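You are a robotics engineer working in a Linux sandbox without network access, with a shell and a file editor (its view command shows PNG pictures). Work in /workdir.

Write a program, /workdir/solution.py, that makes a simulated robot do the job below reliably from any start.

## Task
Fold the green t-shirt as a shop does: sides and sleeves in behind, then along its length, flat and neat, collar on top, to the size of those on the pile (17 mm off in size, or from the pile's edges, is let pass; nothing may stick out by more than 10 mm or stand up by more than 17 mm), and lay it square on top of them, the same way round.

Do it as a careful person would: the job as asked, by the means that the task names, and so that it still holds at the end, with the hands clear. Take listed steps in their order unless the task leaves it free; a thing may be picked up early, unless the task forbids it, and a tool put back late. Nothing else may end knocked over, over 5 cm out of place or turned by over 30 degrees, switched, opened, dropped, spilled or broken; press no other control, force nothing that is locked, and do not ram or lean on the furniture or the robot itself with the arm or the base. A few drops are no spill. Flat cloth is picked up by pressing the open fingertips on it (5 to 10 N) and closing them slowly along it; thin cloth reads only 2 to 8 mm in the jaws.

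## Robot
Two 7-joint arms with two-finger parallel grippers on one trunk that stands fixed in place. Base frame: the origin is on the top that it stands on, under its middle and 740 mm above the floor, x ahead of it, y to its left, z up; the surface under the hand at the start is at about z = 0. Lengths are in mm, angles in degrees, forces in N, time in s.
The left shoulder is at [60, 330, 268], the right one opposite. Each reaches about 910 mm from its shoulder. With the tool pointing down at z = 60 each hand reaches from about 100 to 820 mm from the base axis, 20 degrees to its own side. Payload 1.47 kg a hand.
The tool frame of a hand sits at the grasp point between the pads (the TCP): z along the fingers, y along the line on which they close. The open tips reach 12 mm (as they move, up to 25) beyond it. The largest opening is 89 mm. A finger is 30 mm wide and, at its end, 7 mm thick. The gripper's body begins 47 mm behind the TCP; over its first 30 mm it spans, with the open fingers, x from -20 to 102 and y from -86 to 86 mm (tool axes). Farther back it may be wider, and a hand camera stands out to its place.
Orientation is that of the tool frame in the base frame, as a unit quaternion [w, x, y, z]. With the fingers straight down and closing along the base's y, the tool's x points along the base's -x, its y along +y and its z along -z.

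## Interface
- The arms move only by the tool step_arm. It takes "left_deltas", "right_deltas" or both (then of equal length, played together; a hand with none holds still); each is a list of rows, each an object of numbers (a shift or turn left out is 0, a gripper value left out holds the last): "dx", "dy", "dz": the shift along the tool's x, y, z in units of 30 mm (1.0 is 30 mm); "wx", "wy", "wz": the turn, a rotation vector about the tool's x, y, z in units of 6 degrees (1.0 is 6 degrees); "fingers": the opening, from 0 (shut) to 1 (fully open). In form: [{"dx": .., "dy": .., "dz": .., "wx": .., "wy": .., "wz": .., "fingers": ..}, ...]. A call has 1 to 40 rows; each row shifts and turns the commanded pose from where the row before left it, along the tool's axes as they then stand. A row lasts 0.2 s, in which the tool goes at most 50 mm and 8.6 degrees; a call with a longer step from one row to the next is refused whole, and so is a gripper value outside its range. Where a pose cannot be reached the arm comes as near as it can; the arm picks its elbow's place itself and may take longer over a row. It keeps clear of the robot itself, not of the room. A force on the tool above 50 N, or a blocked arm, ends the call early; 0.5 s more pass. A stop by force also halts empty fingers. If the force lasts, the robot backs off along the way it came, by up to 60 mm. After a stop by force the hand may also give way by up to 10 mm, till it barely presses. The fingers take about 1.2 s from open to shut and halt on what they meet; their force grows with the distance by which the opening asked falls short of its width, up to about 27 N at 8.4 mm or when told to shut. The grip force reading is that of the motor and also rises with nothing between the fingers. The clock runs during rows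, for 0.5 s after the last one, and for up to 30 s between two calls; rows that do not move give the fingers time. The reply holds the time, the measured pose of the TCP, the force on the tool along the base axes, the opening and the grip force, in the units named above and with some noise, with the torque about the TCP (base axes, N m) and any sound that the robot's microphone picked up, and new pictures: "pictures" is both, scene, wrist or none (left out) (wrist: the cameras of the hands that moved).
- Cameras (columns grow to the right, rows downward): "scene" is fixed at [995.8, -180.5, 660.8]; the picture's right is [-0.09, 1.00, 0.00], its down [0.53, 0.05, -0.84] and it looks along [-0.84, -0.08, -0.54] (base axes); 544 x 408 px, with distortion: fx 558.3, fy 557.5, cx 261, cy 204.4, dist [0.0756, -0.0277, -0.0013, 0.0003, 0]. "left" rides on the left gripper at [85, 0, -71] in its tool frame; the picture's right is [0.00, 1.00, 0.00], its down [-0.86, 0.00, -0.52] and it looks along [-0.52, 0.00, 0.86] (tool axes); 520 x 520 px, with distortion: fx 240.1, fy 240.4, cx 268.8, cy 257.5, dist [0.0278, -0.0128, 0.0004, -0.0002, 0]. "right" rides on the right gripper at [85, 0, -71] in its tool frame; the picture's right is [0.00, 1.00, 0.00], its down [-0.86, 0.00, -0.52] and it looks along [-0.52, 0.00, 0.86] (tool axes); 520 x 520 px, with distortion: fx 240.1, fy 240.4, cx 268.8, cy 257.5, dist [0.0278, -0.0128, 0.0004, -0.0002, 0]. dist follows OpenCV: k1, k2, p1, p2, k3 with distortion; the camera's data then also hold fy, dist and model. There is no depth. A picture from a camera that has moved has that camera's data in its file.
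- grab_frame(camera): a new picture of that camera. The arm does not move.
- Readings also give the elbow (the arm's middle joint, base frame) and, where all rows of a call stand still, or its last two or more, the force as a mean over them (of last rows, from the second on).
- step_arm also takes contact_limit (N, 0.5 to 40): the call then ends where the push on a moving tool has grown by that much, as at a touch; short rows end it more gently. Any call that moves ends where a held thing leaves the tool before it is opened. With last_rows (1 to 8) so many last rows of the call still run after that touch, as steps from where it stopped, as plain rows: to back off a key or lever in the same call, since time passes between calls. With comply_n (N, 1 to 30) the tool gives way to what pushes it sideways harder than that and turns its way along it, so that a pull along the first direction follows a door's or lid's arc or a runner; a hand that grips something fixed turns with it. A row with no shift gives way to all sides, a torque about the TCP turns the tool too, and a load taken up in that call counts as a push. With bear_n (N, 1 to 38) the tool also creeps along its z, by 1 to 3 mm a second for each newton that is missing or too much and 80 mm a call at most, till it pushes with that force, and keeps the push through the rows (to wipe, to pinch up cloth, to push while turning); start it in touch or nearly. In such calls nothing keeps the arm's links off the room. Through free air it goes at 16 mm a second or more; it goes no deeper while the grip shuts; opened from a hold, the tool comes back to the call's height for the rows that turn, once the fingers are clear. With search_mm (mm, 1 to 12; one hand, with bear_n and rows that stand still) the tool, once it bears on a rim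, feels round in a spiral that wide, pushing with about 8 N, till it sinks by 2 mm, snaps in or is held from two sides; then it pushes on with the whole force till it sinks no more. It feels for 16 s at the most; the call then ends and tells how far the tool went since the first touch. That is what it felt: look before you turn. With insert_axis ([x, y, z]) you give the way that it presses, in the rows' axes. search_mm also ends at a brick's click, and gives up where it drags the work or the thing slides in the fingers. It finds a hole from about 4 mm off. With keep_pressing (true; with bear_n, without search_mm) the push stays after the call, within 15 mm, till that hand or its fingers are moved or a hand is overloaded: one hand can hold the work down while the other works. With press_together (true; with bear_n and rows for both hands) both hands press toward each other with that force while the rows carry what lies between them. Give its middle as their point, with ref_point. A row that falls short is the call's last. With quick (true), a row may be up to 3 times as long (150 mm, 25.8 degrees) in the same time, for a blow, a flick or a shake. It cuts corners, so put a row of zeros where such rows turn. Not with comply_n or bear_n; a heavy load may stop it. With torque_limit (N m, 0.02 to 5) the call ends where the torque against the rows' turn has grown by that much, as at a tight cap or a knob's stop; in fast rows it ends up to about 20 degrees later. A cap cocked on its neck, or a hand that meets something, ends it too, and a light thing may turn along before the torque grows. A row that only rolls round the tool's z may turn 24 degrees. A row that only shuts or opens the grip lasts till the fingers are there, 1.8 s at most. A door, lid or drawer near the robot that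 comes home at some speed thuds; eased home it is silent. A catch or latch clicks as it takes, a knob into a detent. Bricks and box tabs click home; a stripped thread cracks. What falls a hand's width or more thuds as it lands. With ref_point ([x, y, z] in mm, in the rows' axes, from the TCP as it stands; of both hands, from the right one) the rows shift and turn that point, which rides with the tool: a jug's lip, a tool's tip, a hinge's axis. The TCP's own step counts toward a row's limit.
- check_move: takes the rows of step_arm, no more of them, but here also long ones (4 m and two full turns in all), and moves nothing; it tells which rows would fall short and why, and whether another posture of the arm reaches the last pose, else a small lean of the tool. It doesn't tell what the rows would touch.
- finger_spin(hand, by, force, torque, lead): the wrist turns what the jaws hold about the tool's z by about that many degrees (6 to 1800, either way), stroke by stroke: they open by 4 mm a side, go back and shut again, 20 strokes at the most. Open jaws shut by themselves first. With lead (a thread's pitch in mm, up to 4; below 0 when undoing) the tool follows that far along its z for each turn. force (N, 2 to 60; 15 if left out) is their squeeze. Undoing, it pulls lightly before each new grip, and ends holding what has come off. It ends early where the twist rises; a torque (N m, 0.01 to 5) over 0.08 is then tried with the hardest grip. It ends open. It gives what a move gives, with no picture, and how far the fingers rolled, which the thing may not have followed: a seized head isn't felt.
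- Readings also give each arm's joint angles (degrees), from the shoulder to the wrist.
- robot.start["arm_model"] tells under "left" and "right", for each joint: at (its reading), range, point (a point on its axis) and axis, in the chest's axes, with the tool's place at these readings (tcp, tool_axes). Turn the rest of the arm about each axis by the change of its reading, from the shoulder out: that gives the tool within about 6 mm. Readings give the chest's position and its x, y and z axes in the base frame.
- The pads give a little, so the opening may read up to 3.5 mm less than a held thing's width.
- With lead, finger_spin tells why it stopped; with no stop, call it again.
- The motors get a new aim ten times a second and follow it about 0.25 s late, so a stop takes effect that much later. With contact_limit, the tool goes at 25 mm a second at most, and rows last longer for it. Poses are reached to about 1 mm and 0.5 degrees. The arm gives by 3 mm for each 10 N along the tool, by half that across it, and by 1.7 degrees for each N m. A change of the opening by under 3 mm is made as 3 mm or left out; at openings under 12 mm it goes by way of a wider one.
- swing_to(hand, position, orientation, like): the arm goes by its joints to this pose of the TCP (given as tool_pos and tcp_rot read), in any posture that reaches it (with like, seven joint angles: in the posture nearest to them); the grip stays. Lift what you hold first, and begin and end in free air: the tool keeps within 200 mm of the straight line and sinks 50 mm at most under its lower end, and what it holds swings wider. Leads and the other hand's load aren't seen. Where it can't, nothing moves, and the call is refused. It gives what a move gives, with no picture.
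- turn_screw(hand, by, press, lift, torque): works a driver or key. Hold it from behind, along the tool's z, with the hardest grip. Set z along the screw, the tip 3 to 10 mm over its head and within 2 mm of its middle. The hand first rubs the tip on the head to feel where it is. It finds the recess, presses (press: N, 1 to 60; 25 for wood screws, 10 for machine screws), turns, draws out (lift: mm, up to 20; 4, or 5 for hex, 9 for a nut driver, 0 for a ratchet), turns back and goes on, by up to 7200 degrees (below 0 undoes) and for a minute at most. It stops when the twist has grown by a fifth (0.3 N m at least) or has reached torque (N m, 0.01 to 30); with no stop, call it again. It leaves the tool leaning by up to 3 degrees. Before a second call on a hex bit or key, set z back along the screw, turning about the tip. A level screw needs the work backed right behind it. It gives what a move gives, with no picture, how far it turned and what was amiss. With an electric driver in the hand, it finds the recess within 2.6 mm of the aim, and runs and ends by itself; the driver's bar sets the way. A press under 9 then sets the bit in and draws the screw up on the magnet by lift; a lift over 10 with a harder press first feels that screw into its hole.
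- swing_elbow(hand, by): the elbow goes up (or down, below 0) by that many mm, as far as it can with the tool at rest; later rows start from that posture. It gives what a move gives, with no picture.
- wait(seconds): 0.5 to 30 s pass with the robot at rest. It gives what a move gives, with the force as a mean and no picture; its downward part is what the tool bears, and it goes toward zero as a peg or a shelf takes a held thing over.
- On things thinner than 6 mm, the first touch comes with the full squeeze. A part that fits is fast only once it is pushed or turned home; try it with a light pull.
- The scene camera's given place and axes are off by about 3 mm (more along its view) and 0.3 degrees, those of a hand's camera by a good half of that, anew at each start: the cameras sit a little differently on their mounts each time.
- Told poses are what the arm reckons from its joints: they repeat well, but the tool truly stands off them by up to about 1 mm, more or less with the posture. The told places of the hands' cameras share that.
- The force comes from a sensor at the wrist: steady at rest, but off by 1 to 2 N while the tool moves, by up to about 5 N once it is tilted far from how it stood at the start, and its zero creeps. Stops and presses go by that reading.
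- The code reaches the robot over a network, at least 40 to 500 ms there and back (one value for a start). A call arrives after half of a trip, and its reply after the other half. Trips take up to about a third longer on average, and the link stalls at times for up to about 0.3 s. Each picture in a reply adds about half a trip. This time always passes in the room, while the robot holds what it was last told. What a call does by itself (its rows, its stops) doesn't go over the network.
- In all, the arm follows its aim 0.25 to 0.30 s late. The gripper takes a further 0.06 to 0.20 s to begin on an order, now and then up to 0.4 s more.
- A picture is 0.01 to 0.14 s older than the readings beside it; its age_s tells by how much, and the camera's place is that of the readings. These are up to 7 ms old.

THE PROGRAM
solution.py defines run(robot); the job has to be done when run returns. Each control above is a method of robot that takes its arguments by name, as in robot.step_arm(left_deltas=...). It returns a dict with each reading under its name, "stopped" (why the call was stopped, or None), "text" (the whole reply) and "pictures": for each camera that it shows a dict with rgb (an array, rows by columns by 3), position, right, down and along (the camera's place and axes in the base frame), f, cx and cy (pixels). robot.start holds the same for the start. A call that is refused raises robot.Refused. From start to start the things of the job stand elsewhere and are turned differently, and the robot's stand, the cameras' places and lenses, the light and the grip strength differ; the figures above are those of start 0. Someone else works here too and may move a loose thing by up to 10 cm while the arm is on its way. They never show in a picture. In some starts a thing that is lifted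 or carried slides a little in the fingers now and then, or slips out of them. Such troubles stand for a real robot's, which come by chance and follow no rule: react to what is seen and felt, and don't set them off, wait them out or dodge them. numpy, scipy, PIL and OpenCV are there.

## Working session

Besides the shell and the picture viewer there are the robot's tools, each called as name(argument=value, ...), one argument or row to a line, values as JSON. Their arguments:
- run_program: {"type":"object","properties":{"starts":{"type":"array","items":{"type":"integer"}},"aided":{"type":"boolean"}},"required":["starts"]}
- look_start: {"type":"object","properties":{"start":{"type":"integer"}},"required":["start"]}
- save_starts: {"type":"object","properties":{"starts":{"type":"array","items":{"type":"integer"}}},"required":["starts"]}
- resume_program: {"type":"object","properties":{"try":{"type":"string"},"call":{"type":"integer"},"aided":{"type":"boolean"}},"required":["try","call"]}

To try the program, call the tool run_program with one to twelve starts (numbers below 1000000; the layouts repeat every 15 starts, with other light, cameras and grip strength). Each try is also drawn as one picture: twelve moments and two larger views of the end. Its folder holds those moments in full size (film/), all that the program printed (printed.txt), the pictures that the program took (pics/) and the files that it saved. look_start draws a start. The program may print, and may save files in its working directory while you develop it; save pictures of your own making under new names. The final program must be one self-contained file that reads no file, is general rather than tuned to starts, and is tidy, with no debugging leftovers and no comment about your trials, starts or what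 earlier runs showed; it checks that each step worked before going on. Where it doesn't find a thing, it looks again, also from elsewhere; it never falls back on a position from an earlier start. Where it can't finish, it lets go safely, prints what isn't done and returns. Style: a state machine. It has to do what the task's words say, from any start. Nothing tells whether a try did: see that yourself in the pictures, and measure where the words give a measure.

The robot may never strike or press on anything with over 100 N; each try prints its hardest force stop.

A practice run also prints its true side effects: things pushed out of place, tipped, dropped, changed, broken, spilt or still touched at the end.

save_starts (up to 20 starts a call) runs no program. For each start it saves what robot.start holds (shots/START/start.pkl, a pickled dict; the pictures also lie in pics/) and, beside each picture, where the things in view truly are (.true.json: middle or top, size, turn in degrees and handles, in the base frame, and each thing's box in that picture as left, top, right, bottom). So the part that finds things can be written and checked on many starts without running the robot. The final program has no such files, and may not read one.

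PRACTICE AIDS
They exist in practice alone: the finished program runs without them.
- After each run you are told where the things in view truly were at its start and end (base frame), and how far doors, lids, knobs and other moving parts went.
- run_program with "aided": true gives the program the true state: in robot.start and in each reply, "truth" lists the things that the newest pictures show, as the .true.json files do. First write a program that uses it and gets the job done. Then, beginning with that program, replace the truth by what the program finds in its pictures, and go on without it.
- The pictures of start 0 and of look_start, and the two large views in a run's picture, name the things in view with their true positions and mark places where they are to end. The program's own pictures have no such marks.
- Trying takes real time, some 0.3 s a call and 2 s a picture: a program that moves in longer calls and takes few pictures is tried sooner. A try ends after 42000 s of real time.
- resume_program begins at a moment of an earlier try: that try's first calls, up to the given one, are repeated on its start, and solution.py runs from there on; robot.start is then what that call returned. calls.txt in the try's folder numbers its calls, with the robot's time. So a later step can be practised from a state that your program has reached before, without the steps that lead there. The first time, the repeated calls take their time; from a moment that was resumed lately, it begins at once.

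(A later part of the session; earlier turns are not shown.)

```bash
cd /workdir; for d in $(ls -d runs/* | tail -2); do echo $d; grep -v "^\[" $d/log.txt | cut -c1-200 | awk '!s[substr($0,1,90)]++'; done
```

```text
runs/038_start10
{}
  T left -90 -90 12 20 [(0, -2, 11, 2), (1, 14, 13, -36), (1, 6, 7, -17), (1, 20, 1, -43), (2, -7, 12, 15), (1, -7, 17, 12), (1, -19, 15, 38)]
  T left -90 -90 6 18 [(1, 0, 8, -2), (1, 14, 11, -33), (1, 8, 4, -19), (2, 22, 1, -41), (2, -5, 9, 10), (1, -5, 21, 8), (1, -16, 17, 30)]
  T left -90 -90 0 20 [(1, 3, 10, -6), (2, 16, 14, -32), (1, 10, 6, -21), (1, 24, 2, -39), (1, -2, 12, 4), (1, -3, 18, 5), (1, -13, 16, 22)]
  T left -90 -90 0 14 [(1, 3, 7, -6), (1, 16, 11, -33), (2, 11, 3, -21), (1, 23, 0, -40), (1, -2, 10, 5), (3, -2, 22, 4), (2, -13, 17, 25)]
  STOP step_arm stopped in row 4 (right hand): the arm was blocked (hand on the other arm); the commanded pose is now the measured one
  T left -90 -90 0 8 [(4, 2, 9, -6), (8, 16, 56, -33), (7, 10, 145, -23), (7, 23, 240, -41), 'stopped in row 4 (right hand): the arm was blocked']
  T right -90 -90 12 20 [(1, 31, 51, -16), (1, 38, 7, -18), (1, 38, 78, -17), (1, 59, 125, -8), (2, 28, 51, -15), (1, 25, -34, -10), (1, 19, 7, -9)]
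  T right -90 -90 6 18 [(1, 29, 63, -16), (1, 37, -1, -20), (1, 36, 93, -19), (2, 55, 139, -11), (1, 26, 59, -15), (1, 24, -45, -11), (1, 17, 2, -10)]
  T right -90 -90 0 20 [(2, 31, 61, -18), (0, 39, -18, -18), (1, 38, 96, -17), (1, 60, 142, -7), (2, 28, 59, -14), (2, 25, -59, -9), (1, 19, -10, -9)]
  T right -90 -90 0 14 [(1, 26, 62, -16), (1, 35, -20, -19), (2, 32, 103, -17), (1, 49, 151, -15), (2, 22, 65, -14), (2, 21, -63, -9), (3, 15, -10, -7)]
  SHORT step_arm left hand out of reach, approached as far as the arm can: row 1 (row 1: the arm would meet the other arm; short by 25.0 mm and 0.0 degrees) [[317, 168, 162, -1, -1, 1], [437, 150, 171
  SHORT step_arm left hand out of reach, approached as far as the arm can: row 4 (row 4: the arm would meet the other arm; short by 13.0 mm and 0.0 degrees) [[318, 51, 165, 0, -2, 0], [442, 41, 172, 1
  STOP step_arm stopped in row 4 (left hand): the arm was blocked (hand on the other arm); the commanded pose is now the measured one
  SHORT step_arm left hand out of reach, approached as far as the arm can: row 3 (row 3: the arm would meet the other arm; short by 4.0 mm and 0.0 degrees) [[321, -21, 90, 1, -3, 0], [446, -29, 96, 1,
  T right -90 -90 0 8 [(5, 22, 75, -15), (6, 31, -20, -20), (5, 29, -135, -17), (4, 43, -139, -21), (9, 18, -35, -15), 'stopped in row 4 (left hand): the arm was blocked ']
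  T left 90 -90 12 20 [(1, -2, 20, -1), (1, 12, 26, -6), (1, 6, 13, -4), (1, 18, 6, -4), (1, -6, 20, -1), (1, -6, 34, -5), (1, -18, 29, -10)]
  T left 90 -90 6 18 [(2, 0, 18, 0), (1, 13, 25, 1), (1, 7, 12, -1), (1, 19, 4, 1), (2, -4, 19, -2), (2, -5, 34, -5), (1, -15, 27, -12)]
  T left 90 -90 0 20 [(1, 2, 19, 1), (2, 15, 25, 6), (1, 9, 14, 1), (1, 21, 5, 5), (2, -2, 20, -1), (1, -2, 37, -2), (1, -12, 31, -13)]
  T left 90 -90 0 14 [(1, 2, 17, 1), (1, 15, 27, 6), (1, 9, 10, 1), (1, 22, 2, 6), (1, -2, 19, -1), (1, -2, 37, -3), (1, -12, 29, -13)]
  T left 90 -90 0 8 [(1, 3, 12, 1), (1, 15, 24, 6), (1, 9, 5, 2), (1, 21, -2, 6), (2, -2, 12, -1), (1, -2, 36, -3), (2, -13, 27, -13)]
  T left 90 -90 0 0 [(1, 2, 93, 1), (1, 15, 124, 7), (1, 9, 115, 4), (1, 21, 173, 4), (1, -2, 129, -1), (1, -2, 143, -2), (1, -12, 132, -13)]
  T left 90 90 12 20 [(1, -2, -38, -2), (1, 12, -54, -4), (1, 6, -35, -3), (1, 18, -25, -2), (1, -6, -39, -2), (1, -6, -50, -7), (1, -18, -48, -8)]
  T left 90 90 6 18 [(0, 0, -44, -1), (1, 13, -61, 5), (1, 7, -38, 1), (1, 19, -25, 1), (1, -4, -45, -2), (2, -5, -56, -5), (1, -15, -48, -13)]
  T left 90 90 0 20 [(2, 3, -47, 1), (1, 15, -63, 8), (1, 9, -42, 3), (1, 21, -31, 8), (2, -2, -44, -1), (1, -2, -57, -2), (2, -12, -48, -11)]
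  SHORT step_arm left hand out of reach, approached as far as the arm can: row 2 (row 2: the arm would meet the other arm; short by 10.0 mm and 0.0 degrees) [[432, 137, 162, -183, -16, -1], [311, 148,
  SHORT step_arm right hand out of reach, approached as far as the arm can: row 2 (row 2: the arm would meet the other arm; short by 10.0 mm and 0.0 degrees) [[432, 137, 162, -183, -16, -1], [311, 148
  SHORT step_arm right hand out of reach, approached as far as the arm can: row 1 (row 1: the arm would meet the other arm; short by 11.0 mm and 4.0 degrees) [[443, 161, 162, -177, -14, 2], [313, 149,
  STOP step_arm stopped in row 1 (left hand): the arm was blocked (hand on the other arm); the commanded pose is now the measured one
  T left 90 90 0 14 [(3, 2, -42, 1), (4, 14, -61, 10), (3, 8, -37, 4), 'stopped in row 1 (left hand): the arm was blocked ']
runs/038_start4
{}
  T left 90 90 12 20 [(1, -25, 24, 55), (1, -4, 41, 12), (1, -23, 33, 40), (1, -16, 36, 20), (1, -30, 14, 70), (1, -9, 2, 39), (2, -29, -13, 86)]
  T left 90 90 6 18 [(1, -21, 22, 54), (1, -2, 42, 7), (1, -18, 34, 41), (1, -13, 38, 22), (1, -25, 14, 69), (1, -6, 2, 26), (1, -26, -14, 86)]
  T left 90 90 0 20 [(1, -17, 22, 48), (1, 2, 43, -5), (1, -14, 36, 38), (1, -9, 38, 20), (1, -21, 15, 64), (1, -1, 2, 4), (1, -20, -14, 71)]
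  T left 90 90 0 14 [(1, -16, 23, 49), (1, 2, 46, -6), (2, -16, 37, 46), (1, -10, 41, 23), (1, -21, 14, 64), (2, -1, 0, 6), (1, -22, -17, 82)]
  STOP step_arm stopped in row 4 (right hand): the arm was blocked (hand on the other arm); the commanded pose is now the measured one
  T left 90 90 0 8 [(6, -18, 26, 57), (5, 2, 51, -6), (6, -16, 41, 51), (6, -10, 45, 26), 'stopped in row 4 (right hand): the arm was blocked']
```

```bash
cd /workdir && wc -l src/*.py old/src_twohand/*.py && cat src/a_geometry.py src/c_arms.py
```

```text
   85 src/a_geometry.py
  123 src/b_vision.py
  202 src/c_arms.py
  152 src/d_plan.py
  220 src/e_job.py
   85 old/src_twohand/a_geometry.py
  123 old/src_twohand/b_vision.py
  202 old/src_twohand/c_arms.py
  158 old/src_twohand/d_plan.py
  224 old/src_twohand/e_job.py
 1574 total
"""Fold the green t-shirt as a shop does and lay it square on the pile.

The shirt stays face up. Each side is pinched on its fold line, lifted till it hangs and laid down
so that it trails in behind; the lower half goes under in the same way. The folded shirt is slid in
line with the pile, drawn onto it by its fold, squared up and patted flat.

Lengths are in mm, angles in degrees. A point on the table is a complex number, x + iy.
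"""
import contextlib
import re
from collections import Counter
from typing import NamedTuple

import cv2
import numpy as np
from scipy import ndimage, optimize, spatial
from scipy.spatial.transform import Rotation

# ---------------------------------------------------------------- geometry


def heading(angle):
    return np.exp(1j * np.radians(angle))


def bearing(vector):
    return np.degrees(np.angle(vector))


def wrap(angle):
    return (angle + 180) % 360 - 180


def excess(value):
    return np.maximum(value, 0)


class Place(NamedTuple):
    """A frame on the table. On a shirt, its real axis points to the collar."""
    origin: complex
    angle: float

    def __call__(self, local):
        return self.origin + local * heading(self.angle)

    def local(self, point):
        return (point - self.origin) / heading(self.angle)

    def moved(self, shift, turn=0.0):
        return Place(self(shift), self.angle + turn)


def box(length, width):
    return np.array([-length + 1j * width, length + 1j * width, length - 1j * width, -length - 1j * width]) / 2


def shirt_outline(left, neck, right):
    return np.concatenate([left, [neck], np.conj(right[::-1])])


def rim(outline, spacing):
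    """Evenly spaced points along a clockwise outline, and the outward direction at each."""
    points, normals = [], []
    for a, b in zip(outline, np.roll(outline, -1)):
        count = max(1, round(abs(b - a) / spacing))
        points.append(a + (b - a) * (np.arange(count) + 0.5) / count)
        normals.append(np.full(count, 1j * (b - a) / abs(b - a)))
    return np.concatenate(points), np.concatenate(normals)


# The open shirt has its origin in the middle of the hem, a folded one in its centre.
LENGTH, SPAN, NECK = 447, 520, 434
OPEN_SIDE = np.array([166j, 262 + 166j, 250 + 207j, 339 + 260j, 378 + 200j, 416 + 132j, LENGTH + 58j])
TUCKED_SIDE = np.array([84j, 424 + 87j, LENGTH + 58j])
OPEN = shirt_outline(OPEN_SIDE, NECK, OPEN_SIDE)
ONE_SIDE_IN = {1: shirt_outline(TUCKED_SIDE, NECK, OPEN_SIDE), -1: shirt_outline(OPEN_SIDE, NECK, TUCKED_SIDE)}
STRIP = shirt_outline(TUCKED_SIDE, NECK, TUCKED_SIDE)
PACKET_SIDE = np.array([-113 + 86j, 92 + 91j, 113 + 56j])
PACKET = shirt_outline(PACKET_SIDE, 101, PACKET_SIDE)
PACKET_EDGE = 13    # height of a folded shirt's outline above what it lies on
PILE_SIDE = np.array([-108 + 81j, 87 + 90j, 108 + 50j])
PILE = shirt_outline(PILE_SIDE, 98, PILE_SIDE)
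PILE_LENGTH, PILE_WIDTH, PILE_TOP = 229, 189, 42
FOOTPRINT = box(PILE_LENGTH, PILE_WIDTH)

# ---------------------------------------------------------------- moving

HANDS = ("left", "right")
OTHER = {"left": "right", "right": "left"}
BASE = {"left": 60 + 330j, "right": 60 - 330j}
MAST = 0j
SHOULDER_HEIGHT = 268
TIP = 24.5              # from the TCP to the ends of the nearly shut fingers
WRIST = 271.5           # from the fingertips back to the wrist ...
WRIST_OFFSET = 76       # ... which lies this far off the tool's axis
FULL_OPENING = 89
EMPTY = 1.5             # shut fingers that read less hold nothing


class Stuck(Exception):
    """The job can't go on."""


class Dropped(Exception):
    """The cloth has left the fingers."""


def pose(point, z, yaw, lean=0j):
    """A hand's pose: its fingertips, the way that its camera stands out, and the fingers' lean."""
    return np.array([point.real, point.imag, z, yaw, lean.real, lean.imag])


def spot(poses):
    return poses[..., 0] + 1j * poses[..., 1]


def raised(poses, by):
    return poses + np.array([0, 0, by, 0, 0, 0])


def tilt(lean):
    return Rotation.from_rotvec([lean.imag, -lean.real, 0], degrees=True).as_matrix()


def tool_frame(p):
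    x = heading(p[3])
    axes = tilt(complex(*p[4:])) @ np.array([[x.real, x.imag, 0], [x.imag, -x.real, 0], [0, 0, -1]])
    return p[:3] - TIP * axes[:, 2], axes


def finger_direction(poses):
    """Its level part and its upward part."""
    lean = np.radians(poses[..., 4]) + 1j * np.radians(poses[..., 5])
    return lean * np.sinc(abs(lean) / np.pi), -np.cos(abs(lean))


def wrist_spot(poses):
    return spot(poses) - WRIST * finger_direction(poses)[0]


def twist(hand, poses):
    """About how far the last joint is turned."""
    return poses[..., 3] - bearing(wrist_spot(poses) - BASE[hand])


def strain(hand, poses):
    """How far poses lie outside easy reach, or too near the mast or the other arm's base."""
    level, up = finger_direction(poses)
    tip, wrist = spot(poses), wrist_spot(poses)
    out, height = wrist - BASE[hand], poses[..., 2] - WRIST * up - SHOULDER_HEIGHT
    along = (out * level.conj()).real + height * up
    span = np.hypot(along, np.sqrt(abs(out) ** 2 + height ** 2 - along ** 2) - WRIST_OFFSET)
    total = excess(span - 620) + excess(175 - span) + excess(195 - abs(out))
    for post, distance in ((BASE[OTHER[hand]], 210), (MAST, 165)):
        total = total + excess(distance - np.minimum(abs(tip - post), abs(wrist - post)))
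    return total


def eased(hand, p, direction=None):
    """The pose, leant in this direction (else along the arm) no more than its reach calls for."""
    direction = heading(bearing(spot(p) - BASE[hand])) if direction is None else direction
    leans = np.arange(-26, 27)
    options = p + np.outer(leans, [0, 0, 0, 0, direction.real, direction.imag])
    return options[np.argmin(strain(hand, options) + abs(leans))]


def untwisted(hand, way, step=180):
    """The way with its yaws turned by the multiple of step that suits the last joint best."""
    way = np.array(way)
    turn = twist(hand, way)
    way[..., 3] -= step * round((turn.max() + turn.min()) / 2 / step)
    return way


def resampled(ways, step, turn):
    """The hands' ways cut, in time with each other, into rows of at most this shift and turn."""
    cost = 1e-6
    for way in ways.values():
        shift = np.linalg.norm(np.diff([tool_frame(p)[0] for p in way], axis=0), axis=1)
        cost = np.maximum(cost, np.maximum(shift / step, np.linalg.norm(np.diff(way[:, 3:], axis=0), axis=1) / turn))
    marks = np.concatenate([[0], np.cumsum(cost)])
    rows = np.linspace(0, marks[-1], int(np.ceil(marks[-1])) + 1)[1:]
    return {hand: np.column_stack([np.interp(rows, marks, column) for column in way.T]) for hand, way in ways.items()}


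class Arms:
    """Moves the hands by poses, and keeps the newest readings."""

    def __init__(self, robot):
        self.robot = robot
        self.readings = dict(robot.start)

    def call(self, control, **arguments):
        reply = getattr(self.robot, control)(**arguments)
        self.readings.update(reply)
        return reply

    def tool(self, hand):
        w, x, y, z = self.readings[hand + "_tcp_rot"]
        return np.array(self.readings[hand + "_tool_pos"], float), Rotation.from_quat([x, y, z, w]).as_matrix()

    def pose(self, hand):
        position, axes = self.tool(hand)
        x, y, z = axes[:, 2]
        lean = heading(bearing(complex(x, y))) * np.degrees(np.arccos(min(-z, 1)))
        tip = position + TIP * axes[:, 2]
        p = pose(complex(*tip[:2]), tip[2], bearing(complex(*(tilt(lean).T @ axes[:, 0])[:2])), lean)
        last_joint = self.readings[hand + "_joint angles"][6] * (1 if hand == "left" else -1)
        p[3] += 360 * round((last_joint - twist(hand, p)) / 360)
        return p

    def holds(self, hand):
        return self.readings[hand + "_finger_gap"] > EMPTY

    def rows(self, hand, path, opening):
        position, axes = self.tool(hand)
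        for p in path:
            next_position, next_axes = tool_frame(p)
            shift = axes.T @ (next_position - position) / 30
            turn = Rotation.from_matrix(axes.T @ next_axes).as_rotvec(degrees=True) / 6
            row = dict(zip(("dx", "dy", "dz", "wx", "wy", "wz"), map(float, (*shift, *turn))))
            yield row if opening is None else {**row, "fingers": opening / FULL_OPENING}
            position, axes = next_position, next_axes

    def go(self, ways, step=40, turn=8, opening=None, carrying=False, **options):
        """Take each hand along its way. A call that ends early is taken up where it ended."""
        paths = resampled({hand: np.vstack([self.pose(hand), way]) for hand, way in ways.items()}, step, turn)
        total, done, hitches = len(next(iter(paths.values()))), 0, 0
        while done < total:
            end = min(done + 40, total)
            rows = {hand + "_deltas": list(self.rows(hand, path[done:end], opening)) for hand, path in paths.items()}
            reply = self.call("step_arm", **rows, **options)
            if carrying and not all(map(self.holds, ways)):
                raise Dropped
            errors = np.array([self.pose(hand) - path[end - 1] for hand, path in paths.items()])
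            if not reply["stopped"] and abs(spot(errors)).max() < 12 and abs(errors[:, 3:]).max() < 6:
                done = end
                continue
            hitches += 1
            if hitches > 3 or (reply["stopped"] and "left the tool" not in reply["stopped"]):
                raise Stuck(reply["stopped"] or "a hand can't get to where it is needed")
            if not reply["stopped"]:
                self.lift_elbows(ways)
            row = re.search(r"row (\d+)", reply["stopped"] or reply["text"])
            done = min(done + int(row[1]), end) - 1 if row else end - 1

    def travel(self, targets, opening=None):
        """Go through free air, round each arm's own base and at the greater of the two heights."""
        ways = {}
        for hand, target in targets.items():
            start = self.pose(hand)
            share = np.linspace(0, 1, 9)
            way = start + np.outer(share, target - start)
            first, last = spot(start) - BASE[hand], spot(target) - BASE[hand]
            arc = BASE[hand] + first * (last / first) ** share
            way[:, 0], way[:, 1] = arc.real, arc.imag
            way[:, 2] = start[2] + (target[2] - start[2]) * (np.sqrt(share) if target[2] > start[2] else share ** 2)
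            ways[hand] = np.array([eased(hand, p) for p in way[1:-1]] + [target])
        self.go(ways, step=45, opening=opening)
        self.lift_elbows(targets)

    def lift_elbows(self, hands):
        for hand in hands:
            self.call("swing_elbow", hand=hand, by=100)

    def rise(self, hands, by, **options):
        self.go({hand: raised(self.pose(hand), by) for hand in hands}, **options)

    def fingers(self, hands, openings, **options):
        rows = [{"fingers": float(opening / FULL_OPENING)} for opening in openings]
        self.call("step_arm", **{hand + "_deltas": rows for hand in hands}, **options)

    def press(self, poses, opening, force):
        """Come down on cloth whose top is about at these poses, and bear on it."""
        self.go({hand: [raised(p, 35), p] for hand, p in poses.items()}, step=30, opening=opening)
        self.fingers(poses, [opening] * 6, bear_n=force)

    def pinch(self, poses, opening):
        """Gather the cloth between the fingers. Tells whether each hand has it."""
        self.press(poses, opening, PINCH_FORCE)
        self.fingers(poses, [*np.arange(opening - 9, 9, -9), 0, 0], bear_n=PINCH_FORCE)
        return all(map(self.holds, poses))

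    def pictures(self, hands):
        return [self.call("grab_frame", camera=hand)["pictures"][hand] for hand in hands]
```

```bash
cd /workdir && cat old/src_twohand/d_plan.py; diff old/src_twohand/d_plan.py src/d_plan.py
```

```text
# ---------------------------------------------------------------- planning

PINCH_FORCE = 7
TUCK_OPENING = 34
TUCK_PINCHES = (25 + 78j, 395 + 81j)    # at the hem and at the shoulder
TUCK_TAUT = 3                           # each hand pulls outward by this much
# Share of the shift to the work place, distance in from the fold line, height.
TUCK_WAY = ((0, 3, 32), (0.35, 68, 108), (0.7, 135, 158), (1, 195, 190), (1, 174, 162),
            (1, 140, 124), (1, 85, 86), (1, 35, 46), (1, -3, 8))
HALVE_OPENING = 44
HALVE_PINCH = 211 + 62j
HALVE_TAUT = 1.06
HALVE_LEAN = 18                         # keeps the two wrists apart
# Distance toward the collar, height. So low, the shoulders stay on the table and keep their folds.
HALVE_WAY = ((0, 36), (50, 120), (130, 136), (-15, 136), (-105, 41), (-125, 12))
STAGE_DISTANCE = 268                    # from the pile's centre, on its collar side
LAY_OPENING = 40
LAY_HEIGHT = 160


def stage_for(pile):
    return pile.moved(STAGE_DISTANCE)


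class Room:
    """The part of the table that is known to be free, from the things that lie and stand on it."""

    def __init__(self, shirt, pile):
        self.pile = pile
        self.posts = np.array([*BASE.values(), MAST])
        known = np.concatenate([shirt(box(LENGTH, SPAN) + LENGTH / 2), pile(FOOTPRINT), stage_for(pile)(FOOTPRINT), self.posts])
        self.bounds = spatial.ConvexHull(np.column_stack([known.real, known.imag])).equations

    def beyond(self, points):
        points = np.asarray(points)[..., None]
        return (points.real * self.bounds[:, 0] + points.imag * self.bounds[:, 1] + self.bounds[:, 2]).max(-1)

    def cloth_cost(self, points):
        """How much cloth at these points would brush something or leave the known table."""
        local = self.pile.local(points)
        along, across = abs(local.real) - PILE_LENGTH / 2, abs(local.imag) - PILE_WIDTH / 2
        to_pile = np.hypot(excess(along), excess(across)) + np.minimum(np.maximum(along, across), 0)
        to_post = abs(points[..., None] - self.posts).min(-1) - 55
        return excess(20 - np.minimum(to_pile, to_post)).max(-1) + 0.4 * excess(self.beyond(points)).max(-1)

    def hand_cost(self, ways):
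        """How awkward the ways are, and how far they take a hand toward a possible wall."""
        total = 0
        for hand, way in ways.items():
            camera = spot(way) - 100 * finger_direction(way)[0] + 115 * heading(way[..., 3])
            outside = np.maximum(self.beyond(wrist_spot(way)), self.beyond(camera) - 50)
            turn = abs(twist(hand, way))
            total += np.max(strain(hand, way) + 0.6 * excess(outside) + 2 * excess(turn - 150) + 0.02 * turn)
        if len(ways) == 2:
            left, right = (wrist_spot(ways[hand]) for hand in HANDS)
            apart = np.maximum(Place(BASE["right"], bearing(right - BASE["right"])).local(left).imag,
                               -Place(BASE["left"], bearing(left - BASE["left"])).local(right).imag)
            total += 0.3 * np.max(excess(100 - apart) + 10 * excess(-apart))
        return total


def hem_and_collar_hands(shirt):
    return HANDS[::-1] if heading(shirt.angle).imag > 0 else HANDS


def far_side(shirt):
    """The side of the shirt, 1 or -1, that is farther from the arms' bases."""
    return max((1, -1), key=lambda side: min(abs(shirt(t + 100j * side) - base)
                                             for t in (0, LENGTH / 2, LENGTH) for base in BASE.values()))


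def tuck_ways(shirt, goal, side):
    """From the pinch on, how the hands tuck this side under and leave the shirt at the goal."""
    ways = {}
    for hand, pinch, taut in zip(hem_and_collar_hands(shirt), TUCK_PINCHES, (-TUCK_TAUT, TUCK_TAUT)):
        way = [pose(shirt(pinch.real + 1j * side * pinch.imag), 0, shirt.angle)]
        for share, inward, z in TUCK_WAY:
            local = pinch.real + taut + 1j * side * (pinch.imag - inward)
            way.append((1 - share) * pose(shirt(local), z, shirt.angle) + share * pose(goal(local), z, goal.angle))
        ways[hand] = untwisted(hand, way)
    return ways


def halve_ways(strip, room):
    """From the pinch on, how the hands roll the lower half in under the upper one."""
    def way(hand, side, facing):
        steps = [(0, 0, 1)] + [(t, z, HALVE_TAUT) for t, z in HALVE_WAY]
        return untwisted(hand, [pose(strip(HALVE_PINCH.real + t + 1j * side * taut * HALVE_PINCH.imag), z, strip.angle + facing,
                                     -1j * side * HALVE_LEAN * heading(strip.angle)) for t, z, taut in steps], 360)

    return min(({"left": way("left", side, facing), "right": way("right", -side, facing)}
                for side in (1, -1) for facing in (90, -90)), key=room.hand_cost)


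def work_place(shirt, side, room):
    """Where the first tuck should leave the shirt, for all the folds to be in reach."""
    outline = rim(ONE_SIDE_IN[side], 20)[0]

    def place(v):
        return shirt.moved(v[0] + 1j * side * v[1] + LENGTH / 2 * (1 - heading(v[2] / 4)), v[2] / 4)

    def cost(v):
        goal = place(v)
        folds = tuck_ways(shirt, goal, side), tuck_ways(goal, goal, -side), halve_ways(goal, room)
        shift = 0.002 * (v[0] ** 2 + v[2] ** 2) + 0.0003 * (v[1] - 30) ** 2
        return sum(map(room.hand_cost, folds)) + 2 * room.cloth_cost(goal(outline)) + shift

    first = np.array([0, 80, 0])
    simplex = np.vstack([first, first + np.diag([40, 60, 30])])
    return place(optimize.minimize(cost, first, method="Nelder-Mead", options=dict(initial_simplex=simplex, xatol=1, fatol=0.1)).x)


def slide_places(packet, goal, room):
    """Places through which the folded shirt slides to the goal without brushing anything."""
    outline = rim(PACKET, 15)[0]
    shift = goal.origin - packet.origin
    knots = np.linspace(0, 1, 5)
    straight = np.array([packet.origin.real, packet.origin.imag, packet.angle]) \
        + np.outer(knots, [shift.real, shift.imag, wrap(goal.angle - packet.angle)])

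    def path(v):
        return straight + np.pad(v.reshape(-1, 3), ((1, 1), (0, 0))) * [1, 1, 0.4]

    def cost(v):
        x, y, angle = (np.interp(np.linspace(0, 1, 33), knots, column)[:, None] for column in path(v).T)
        return np.mean(room.cloth_cost(Place(x + 1j * y, angle)(outline)) ** 2) + 0.001 * np.sum(v ** 2)

    return [Place(x + 1j * y, angle) for x, y, angle in path(optimize.minimize(cost, np.zeros(9), method="Powell", tol=0.01).x)]


def lay_way(hand, packet, length, pile):
    """From the pinch to the release, how one hand draws the folded shirt onto the pile."""
    grip = -(length - LAY_OPENING) / 2
    end = -length / 2 + LAY_OPENING - 12
    pile = Place(pile.origin, packet.angle + wrap(pile.angle - packet.angle))
    steps = [(packet, grip, 0), (packet, grip + 10, 41), (packet, grip + 30, LAY_HEIGHT), (pile, end + 115, LAY_HEIGHT),
             (pile, end + 20, PILE_TOP + 34), (pile, end, PILE_TOP + 14), (pile, end - 12, PILE_TOP + 14)]
    return untwisted(hand, [eased(hand, pose(place(t), z, place.angle + 90)) for place, t, z in steps])


def look_pose(hand, point, z, room=None):
    """A pose from which the hand's camera looks straight down on this point."""
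    outward = bearing(point - BASE[hand])
    options = [pose(point + (25 + back) * heading(yaw) + aside, z + 255, yaw, 22 * heading(yaw))
               for yaw in outward + np.arange(-120, 121, 30) for back in (0, -50)
               for aside in np.array([0, 50]) * heading(outward)]

    def cost(p):
        return (room.hand_cost({hand: p}) if room else strain(hand, p)) + 0.1 * abs(spot(p) - point - 25 * heading(p[3]))

    return min(options, key=cost)


def rest_pose(hand):
    outward = 20 if hand == "left" else -20
    return pose(BASE[hand] + 310 * heading(outward), 300, outward)


11,13c11
< HALVE_PINCH = 211 + 62j
< HALVE_TAUT = 1.06
< HALVE_LEAN = 18                         # keeps the two wrists apart
---
> HALVE_PINCH = 211
15c13
< HALVE_WAY = ((0, 36), (50, 120), (130, 136), (-15, 136), (-105, 41), (-125, 12))
---
> HALVE_WAY = ((0, 0), (0, 36), (50, 120), (130, 136), (-15, 136), (-105, 41), (-125, 12))
16a15
> SLIDE_LAG = 8                           # the shirt trails the fingers that slide it
84,92c83,85
< def halve_ways(strip, room):
<     """From the pinch on, how the hands roll the lower half in under the upper one."""
<     def way(hand, side, facing):
<         steps = [(0, 0, 1)] + [(t, z, HALVE_TAUT) for t, z in HALVE_WAY]
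<         return untwisted(hand, [pose(strip(HALVE_PINCH.real + t + 1j * side * taut * HALVE_PINCH.imag), z, strip.angle + facing,
<                                      -1j * side * HALVE_LEAN * heading(strip.angle)) for t, z, taut in steps], 360)
< 
<     return min(({"left": way("left", side, facing), "right": way("right", -side, facing)}
<                 for side in (1, -1) for facing in (90, -90)), key=room.hand_cost)
---
> def halve_way(hand, strip):
>     """From the pinch on, how one hand rolls the lower half in under the upper one."""
>     return untwisted(hand, [pose(strip(HALVE_PINCH + t), z, strip.angle + 90) for t, z in HALVE_WAY])
96c89
<     """Where the first tuck should leave the shirt, for all the folds to be in reach."""
---
>     """Where the first tuck should leave the shirt, for the second one to be in easy reach."""
104c97
<         folds = tuck_ways(shirt, goal, side), tuck_ways(goal, goal, -side), halve_ways(goal, room)
---
>         folds = tuck_ways(shirt, goal, side), tuck_ways(goal, goal, -side)
128c121,122
<     return [Place(x + 1j * y, angle) for x, y, angle in path(optimize.minimize(cost, np.zeros(9), method="Powell", tol=0.01).x)]
---
>     places = [Place(x + 1j * y, angle) for x, y, angle in path(optimize.minimize(cost, np.zeros(9), method="Powell", tol=0.01).x)]
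>     return places + [Place(goal.origin + SLIDE_LAG * heading(bearing(goal.origin - places[-2].origin)), places[-1].angle)]
```

```bash
cd /workdir && cat old/src_twohand/e_job.py; diff old/src_twohand/e_job.py src/e_job.py; diff old/src_twohand/c_arms.py src/c_arms.py;  diff old/src_twohand/b_vision.py src/b_vision.py; diff old/src_twohand/a_geometry.py src/a_geometry.py
```

```text
# ---------------------------------------------------------------- the job

MOST_VISITS = 8     # to any one state


class Job:
    """Each state is a method that does one step and returns the next state."""

    def __init__(self, robot):
        self.arms = Arms(robot)
        self.sighting = list(robot.start["pictures"].values())
        self.shirt = self.pile = self.room = None
        self.side = 1           # the side that is tucked first
        self.hand = "left"      # the hand that takes the folded shirt to the pile
        self.length = self.width = 0

    def look_at(self, hand, point, z):
        """A view from straight above a point."""
        target = look_pose(hand, point, z, self.room)
        if abs(spot(self.arms.pose(OTHER[hand])) - spot(target)) < 320:
            self.arms.travel({OTHER[hand]: rest_pose(OTHER[hand])})
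        self.arms.travel({hand: target}, FULL_OPENING)
        return View(self.arms.pictures([hand]), z)

    def look_along(self):
        """A view of the whole shirt, from above both of its ends."""
        self.arms.travel({hand: eased(hand, untwisted(hand, pose(self.shirt(t + 30j * self.side), 280, self.shirt.angle)))
                          for hand, t in zip(hem_and_collar_hands(self.shirt), (55, 385))}, TUCK_OPENING)
        return View(self.arms.pictures(HANDS), 6)

    def still_there(self, hands, outline, place, z):
        green = View(self.arms.pictures(hands), z).green
        now = refine(green, outline, place, stiffness=0.01)
        return abs(now(outline) - place(outline)).max() < 18 and agreement(green, outline, now, margin=20)[1] < 0.22

    def find_shirt(self):
        for point in (None, 350 + 0j, 350 + 350j, 350 - 350j):
            view = View(self.sighting, 3) if point is None else self.look_at("left" if point.imag > 0 else "right", point, 3)
            self.shirt = locate(view.green, OPEN, range(0, 360, 8), 0.35, 0.3)
            if self.shirt:
                self.side = far_side(self.shirt)
                return self.find_pile
        raise Stuck("the green shirt is not to be seen")

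    def look_for_pile(self, first):
        points = [first, self.shirt(LENGTH + 230), self.shirt(-230), 450 + 550j, 450 - 550j, 120 + 600j, 120 - 600j]
        for point in points:
            for _ in range(2):
                hand = min(HANDS, key=lambda h: abs(point - BASE[h]))
                view = self.look_at(hand, point, PILE_TOP - 6)
                pile = locate_pile(view, 0.4, 0.15)
                if pile is None:
                    break
                if abs(pile.origin - point) < 50:
                    return pile
                point = pile.origin
        raise Stuck("the pile is not to be seen")

    def find_pile(self):
        glimpse = locate(View(self.sighting, PILE_TOP - 6).blue, PILE, range(0, 360, 12), 0.22, 0.4)
        self.pile = self.look_for_pile(glimpse.origin if glimpse else self.shirt(LENGTH + 230))
        return self.inspect

    def inspect(self):
        """See how far the folding has got."""
        view = self.look_along()
        angles = self.shirt.angle + np.arange(-40, 41, 8)
        for outline, state in ((OPEN, self.tuck_first_side), (ONE_SIDE_IN[self.side], self.tuck_second_side), (STRIP, self.halve)):
            place = locate(view.green, outline, angles, 0.5, 0.12)
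            if place:
                self.shirt = place
                return state
        raise Stuck("the shirt lies in no shape that can be folded on")

    def take(self, ways, opening, top, outline, z):
        """Pinch the shirt at the start of the ways and lift it a little. Tells whether that worked."""
        arms = self.arms
        arms.go({hand: [raised(way[0], 75)] for hand, way in ways.items()}, opening=opening)
        if not self.still_there(ways, outline, self.shirt, z):
            return False
        if arms.pinch({hand: raised(way[0], top) for hand, way in ways.items()}, opening):
            try:
                arms.go({hand: way[1] for hand, way in ways.items()}, step=20, carrying=True)
                return True
            except Dropped:
                arms.go({hand: raised(way[0], top) for hand, way in ways.items()}, step=20)
        arms.fingers(ways, [opening] * 2)
        arms.rise(ways, 60)
        return False

    def tuck(self, side, goal, outline):
        arms, axis = self.arms, heading(self.shirt.angle)
        ways = {hand: np.array([eased(hand, p, axis) for p in way]) for hand, way in tuck_ways(self.shirt, goal, side).items()}
        if self.take(ways, TUCK_OPENING, 8, outline, 4):
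            arms.go({hand: way[2:] for hand, way in ways.items()}, step=23, carrying=True)
            arms.fingers(HANDS, [22])
            arms.go({hand: way[-1] + pose(5j * side * axis, 37, 0) for hand, way in ways.items()}, step=35)
            self.shirt = goal
        return self.inspect

    def tuck_first_side(self):
        self.room = Room(self.shirt, self.pile)
        return self.tuck(self.side, work_place(self.shirt, self.side, self.room), OPEN)

    def tuck_second_side(self):
        return self.tuck(-self.side, self.shirt, ONE_SIDE_IN[self.side])

    def halve(self):
        arms, strip, axis = self.arms, self.shirt, heading(self.shirt.angle)
        ways = {hand: np.array([eased(hand, p, axis) for p in way]) for hand, way in halve_ways(strip, self.room).items()}
        apart = {hand: spot(ways[hand][0] - ways[OTHER[hand]][0]) * 0.2 for hand in HANDS}
        arms.go({hand: ways[hand][0] + pose(apart[hand] + 40 * sign * axis, 170, 0)
                 for hand, sign in zip(hem_and_collar_hands(strip), (-1, 1))}, opening=HALVE_OPENING)
        arms.lift_elbows(HANDS)
        if not self.take(ways, HALVE_OPENING, 16, STRIP, 10):
            arms.go({hand: ways[hand][0] + pose(apart[hand] + 60 * sign * axis, 170, 0)
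                     for hand, sign in zip(hem_and_collar_hands(strip), (-1, 1))})
            return self.inspect
        arms.go({hand: way[2:] for hand, way in ways.items()}, step=20, carrying=True)
        arms.fingers(HANDS, [40])
        arms.go({hand: [way[-1] + pose(10 * axis, 38, 0), way[-1] + pose(apart[hand] + 30 * axis, 130, 0)]
                 for hand, way in ways.items()}, step=35)
        self.shirt = strip.moved(HALVE_PINCH.real + HALVE_WAY[-1][0] + 95)
        self.hand = min(HANDS, key=lambda hand: self.room.hand_cost(
            {hand: np.vstack([untwisted(hand, pose(self.shirt.origin, 10, strip.angle)),
                              lay_way(hand, stage_for(self.pile), PILE_LENGTH, self.pile)])}))
        arms.travel({hand: rest_pose(hand) for hand in HANDS})
        return self.stage

    def see_packet(self, view):
        place = locate(view.green, PACKET, self.shirt.angle + np.arange(-24, 25, 8), 0.4, 0.45)
        if place is None:
            raise Stuck("the folded shirt has lost its shape")
        self.shirt, self.length, self.width = measure(view.green, place)

    def push(self, places, z, force):
        """Bear on the folded shirt with open fingers and slide it through these places."""
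        arms, hand = self.arms, self.hand
        way = untwisted(hand, [pose(place.origin, z, place.angle + SLIDE_YAW) for place in places])
        way = np.array([eased(hand, p, heading(p[3])) for p in way])
        arms.travel({hand: raised(way[0], 90)}, 80)
        arms.press({hand: way[0]}, 80, force)
        arms.go({hand: raised(way[1:], arms.pose(hand)[2] - z)}, step=22, turn=5, bear_n=force)
        arms.rise([hand], 50)

    def stage(self):
        """Bring the folded shirt in line with the pile, on its collar side."""
        self.pile = self.room.pile = self.look_for_pile(self.pile.origin)
        self.see_packet(self.look_at(self.hand, self.shirt.origin, PACKET_EDGE))
        for _ in range(3):
            stage = stage_for(self.pile)
            offset = stage.local(self.shirt.origin)
            if -12 < offset.real < 40 and abs(offset.imag) < 15 and abs(wrap(self.shirt.angle - stage.angle)) < 6:
                return self.lay
            self.push(slide_places(self.shirt, stage, self.room), 12, 9)
            self.shirt = stage
            self.see_packet(self.look_at(self.hand, stage.origin, PACKET_EDGE))
        return self.stage

    def lay(self):
        arms, hand = self.arms, self.hand
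        way = lay_way(hand, self.shirt, self.length, self.pile)
        arms.travel({hand: raised(way[0], 130)}, LAY_OPENING)
        if not self.take({hand: way}, LAY_OPENING, 22, PACKET, PACKET_EDGE):
            return self.stage
        arms.go({hand: way[2:-1]}, step=15, turn=5, carrying=True)
        arms.go({hand: way[-1]}, step=5, opening=LAY_OPENING)
        arms.rise([hand], 60)
        self.shirt = self.pile
        return self.square

    def square(self):
        """Nudge the shirt till its edges are over the pile's."""
        for _ in range(3):
            self.see_packet(self.look_at(self.hand, self.pile.origin, PILE_TOP + PACKET_EDGE))
            goal = Place(self.pile.origin, self.shirt.angle + wrap(self.pile.angle - self.shirt.angle))
            if abs(goal(FOOTPRINT) - self.shirt(FOOTPRINT)).max() < SQUARE_ENOUGH:
                break
            self.push([self.shirt, goal], PILE_TOP + 12, 5)
        return self.pat

    def pat(self):
        arms, hand = self.arms, self.hand
        for local in PATS:
            p = pose(self.shirt(local), PILE_TOP + 22, self.shirt.angle + 90)
            p = eased(hand, untwisted(hand, p))
            if strain(hand, p) < 5 and abs(spot(p) - BASE[hand]) > 150:
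                if arms.pose(hand)[2] > 150:
                    arms.travel({hand: raised(p, 60)}, 0)
                arms.press({hand: p}, 0, 12)
                arms.rise([hand], 35)
        return self.check

    def check(self):
        self.see_packet(self.look_at(self.hand, self.pile.origin, PILE_TOP + PACKET_EDGE))
        return None

    def withdraw(self):
        """Open the hands and take them clear."""
        low = [hand for hand in HANDS if self.arms.pose(hand)[2] < 200]
        if low:
            with contextlib.suppress(Stuck):
                self.arms.fingers(low, [TUCK_OPENING] * 3)
                self.arms.rise(low, 70)


SLIDE_YAW = 0
SQUARE_ENOUGH = 7
PATS = (-95, -95 + 35j, -95 + 66j, -95 - 35j, -95 - 66j, -65)


def run(robot):
    job = Job(robot)
    state, visits = job.find_shirt, Counter()
    try:
        job.arms.lift_elbows(HANDS)
        while state:
            visits[state] += 1
            if visits[state] > MOST_VISITS:
                raise Stuck("it has been tried too often")
            state = state()
    except (Stuck, Dropped, robot.Refused) as reason:
        print(f"Not done: stopped at '{state.__name__}': {reason}")
    job.withdraw()
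110,123d109
<         ways = {hand: np.array([eased(hand, p, axis) for p in way]) for hand, way in halve_ways(strip, self.room).items()}
<         apart = {hand: spot(ways[hand][0] - ways[OTHER[hand]][0]) * 0.2 for hand in HANDS}
<         arms.go({hand: ways[hand][0] + pose(apart[hand] + 40 * sign * axis, 170, 0)
<                  for hand, sign in zip(hem_and_collar_hands(strip), (-1, 1))}, opening=HALVE_OPENING)
<         arms.lift_elbows(HANDS)
<         if not self.take(ways, HALVE_OPENING, 16, STRIP, 10):
<             arms.go({hand: ways[hand][0] + pose(apart[hand] + 60 * sign * axis, 170, 0)
<                      for hand, sign in zip(hem_and_collar_hands(strip), (-1, 1))})
<             return self.inspect
<         arms.go({hand: way[2:] for hand, way in ways.items()}, step=20, carrying=True)
<         arms.fingers(HANDS, [40])
<         arms.go({hand: [way[-1] + pose(10 * axis, 38, 0), way[-1] + pose(apart[hand] + 30 * axis, 130, 0)]
<                  for hand, way in ways.items()}, step=35)
<         self.shirt = strip.moved(HALVE_PINCH.real + HALVE_WAY[-1][0] + 95)
125,127c111,123
<             {hand: np.vstack([untwisted(hand, pose(self.shirt.origin, 10, strip.angle)),
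<                               lay_way(hand, stage_for(self.pile), PILE_LENGTH, self.pile)])}))
<         arms.travel({hand: rest_pose(hand) for hand in HANDS})
---
>             {hand: lay_way(hand, stage_for(self.pile), PILE_LENGTH, self.pile)}))
>         hand = min(HANDS, key=lambda hand: self.room.hand_cost({hand: halve_way(hand, strip)}) + 10 * (hand != self.hand))
>         way = np.array([eased(hand, p, axis) for p in halve_way(hand, strip)])
>         arms.travel({OTHER[hand]: rest_pose(OTHER[hand])})
>         arms.travel({hand: raised(way[0], 130)}, HALVE_OPENING)
>         if not self.take({hand: way}, HALVE_OPENING, 16, STRIP, 10):
>             return self.inspect
>         arms.go({hand: way[2:]}, step=20, carrying=True)
>         arms.fingers([hand], [40])
>         arms.go({hand: [way[-1] + pose(10 * axis, 38, 0), way[-1] + pose(30 * axis, 130, 0)]}, step=35)
>         self.shirt = strip.moved(HALVE_PINCH + HALVE_WAY[-1][0] + 95)
>         if hand != self.hand:
>             arms.travel({hand: rest_pose(hand)})
```

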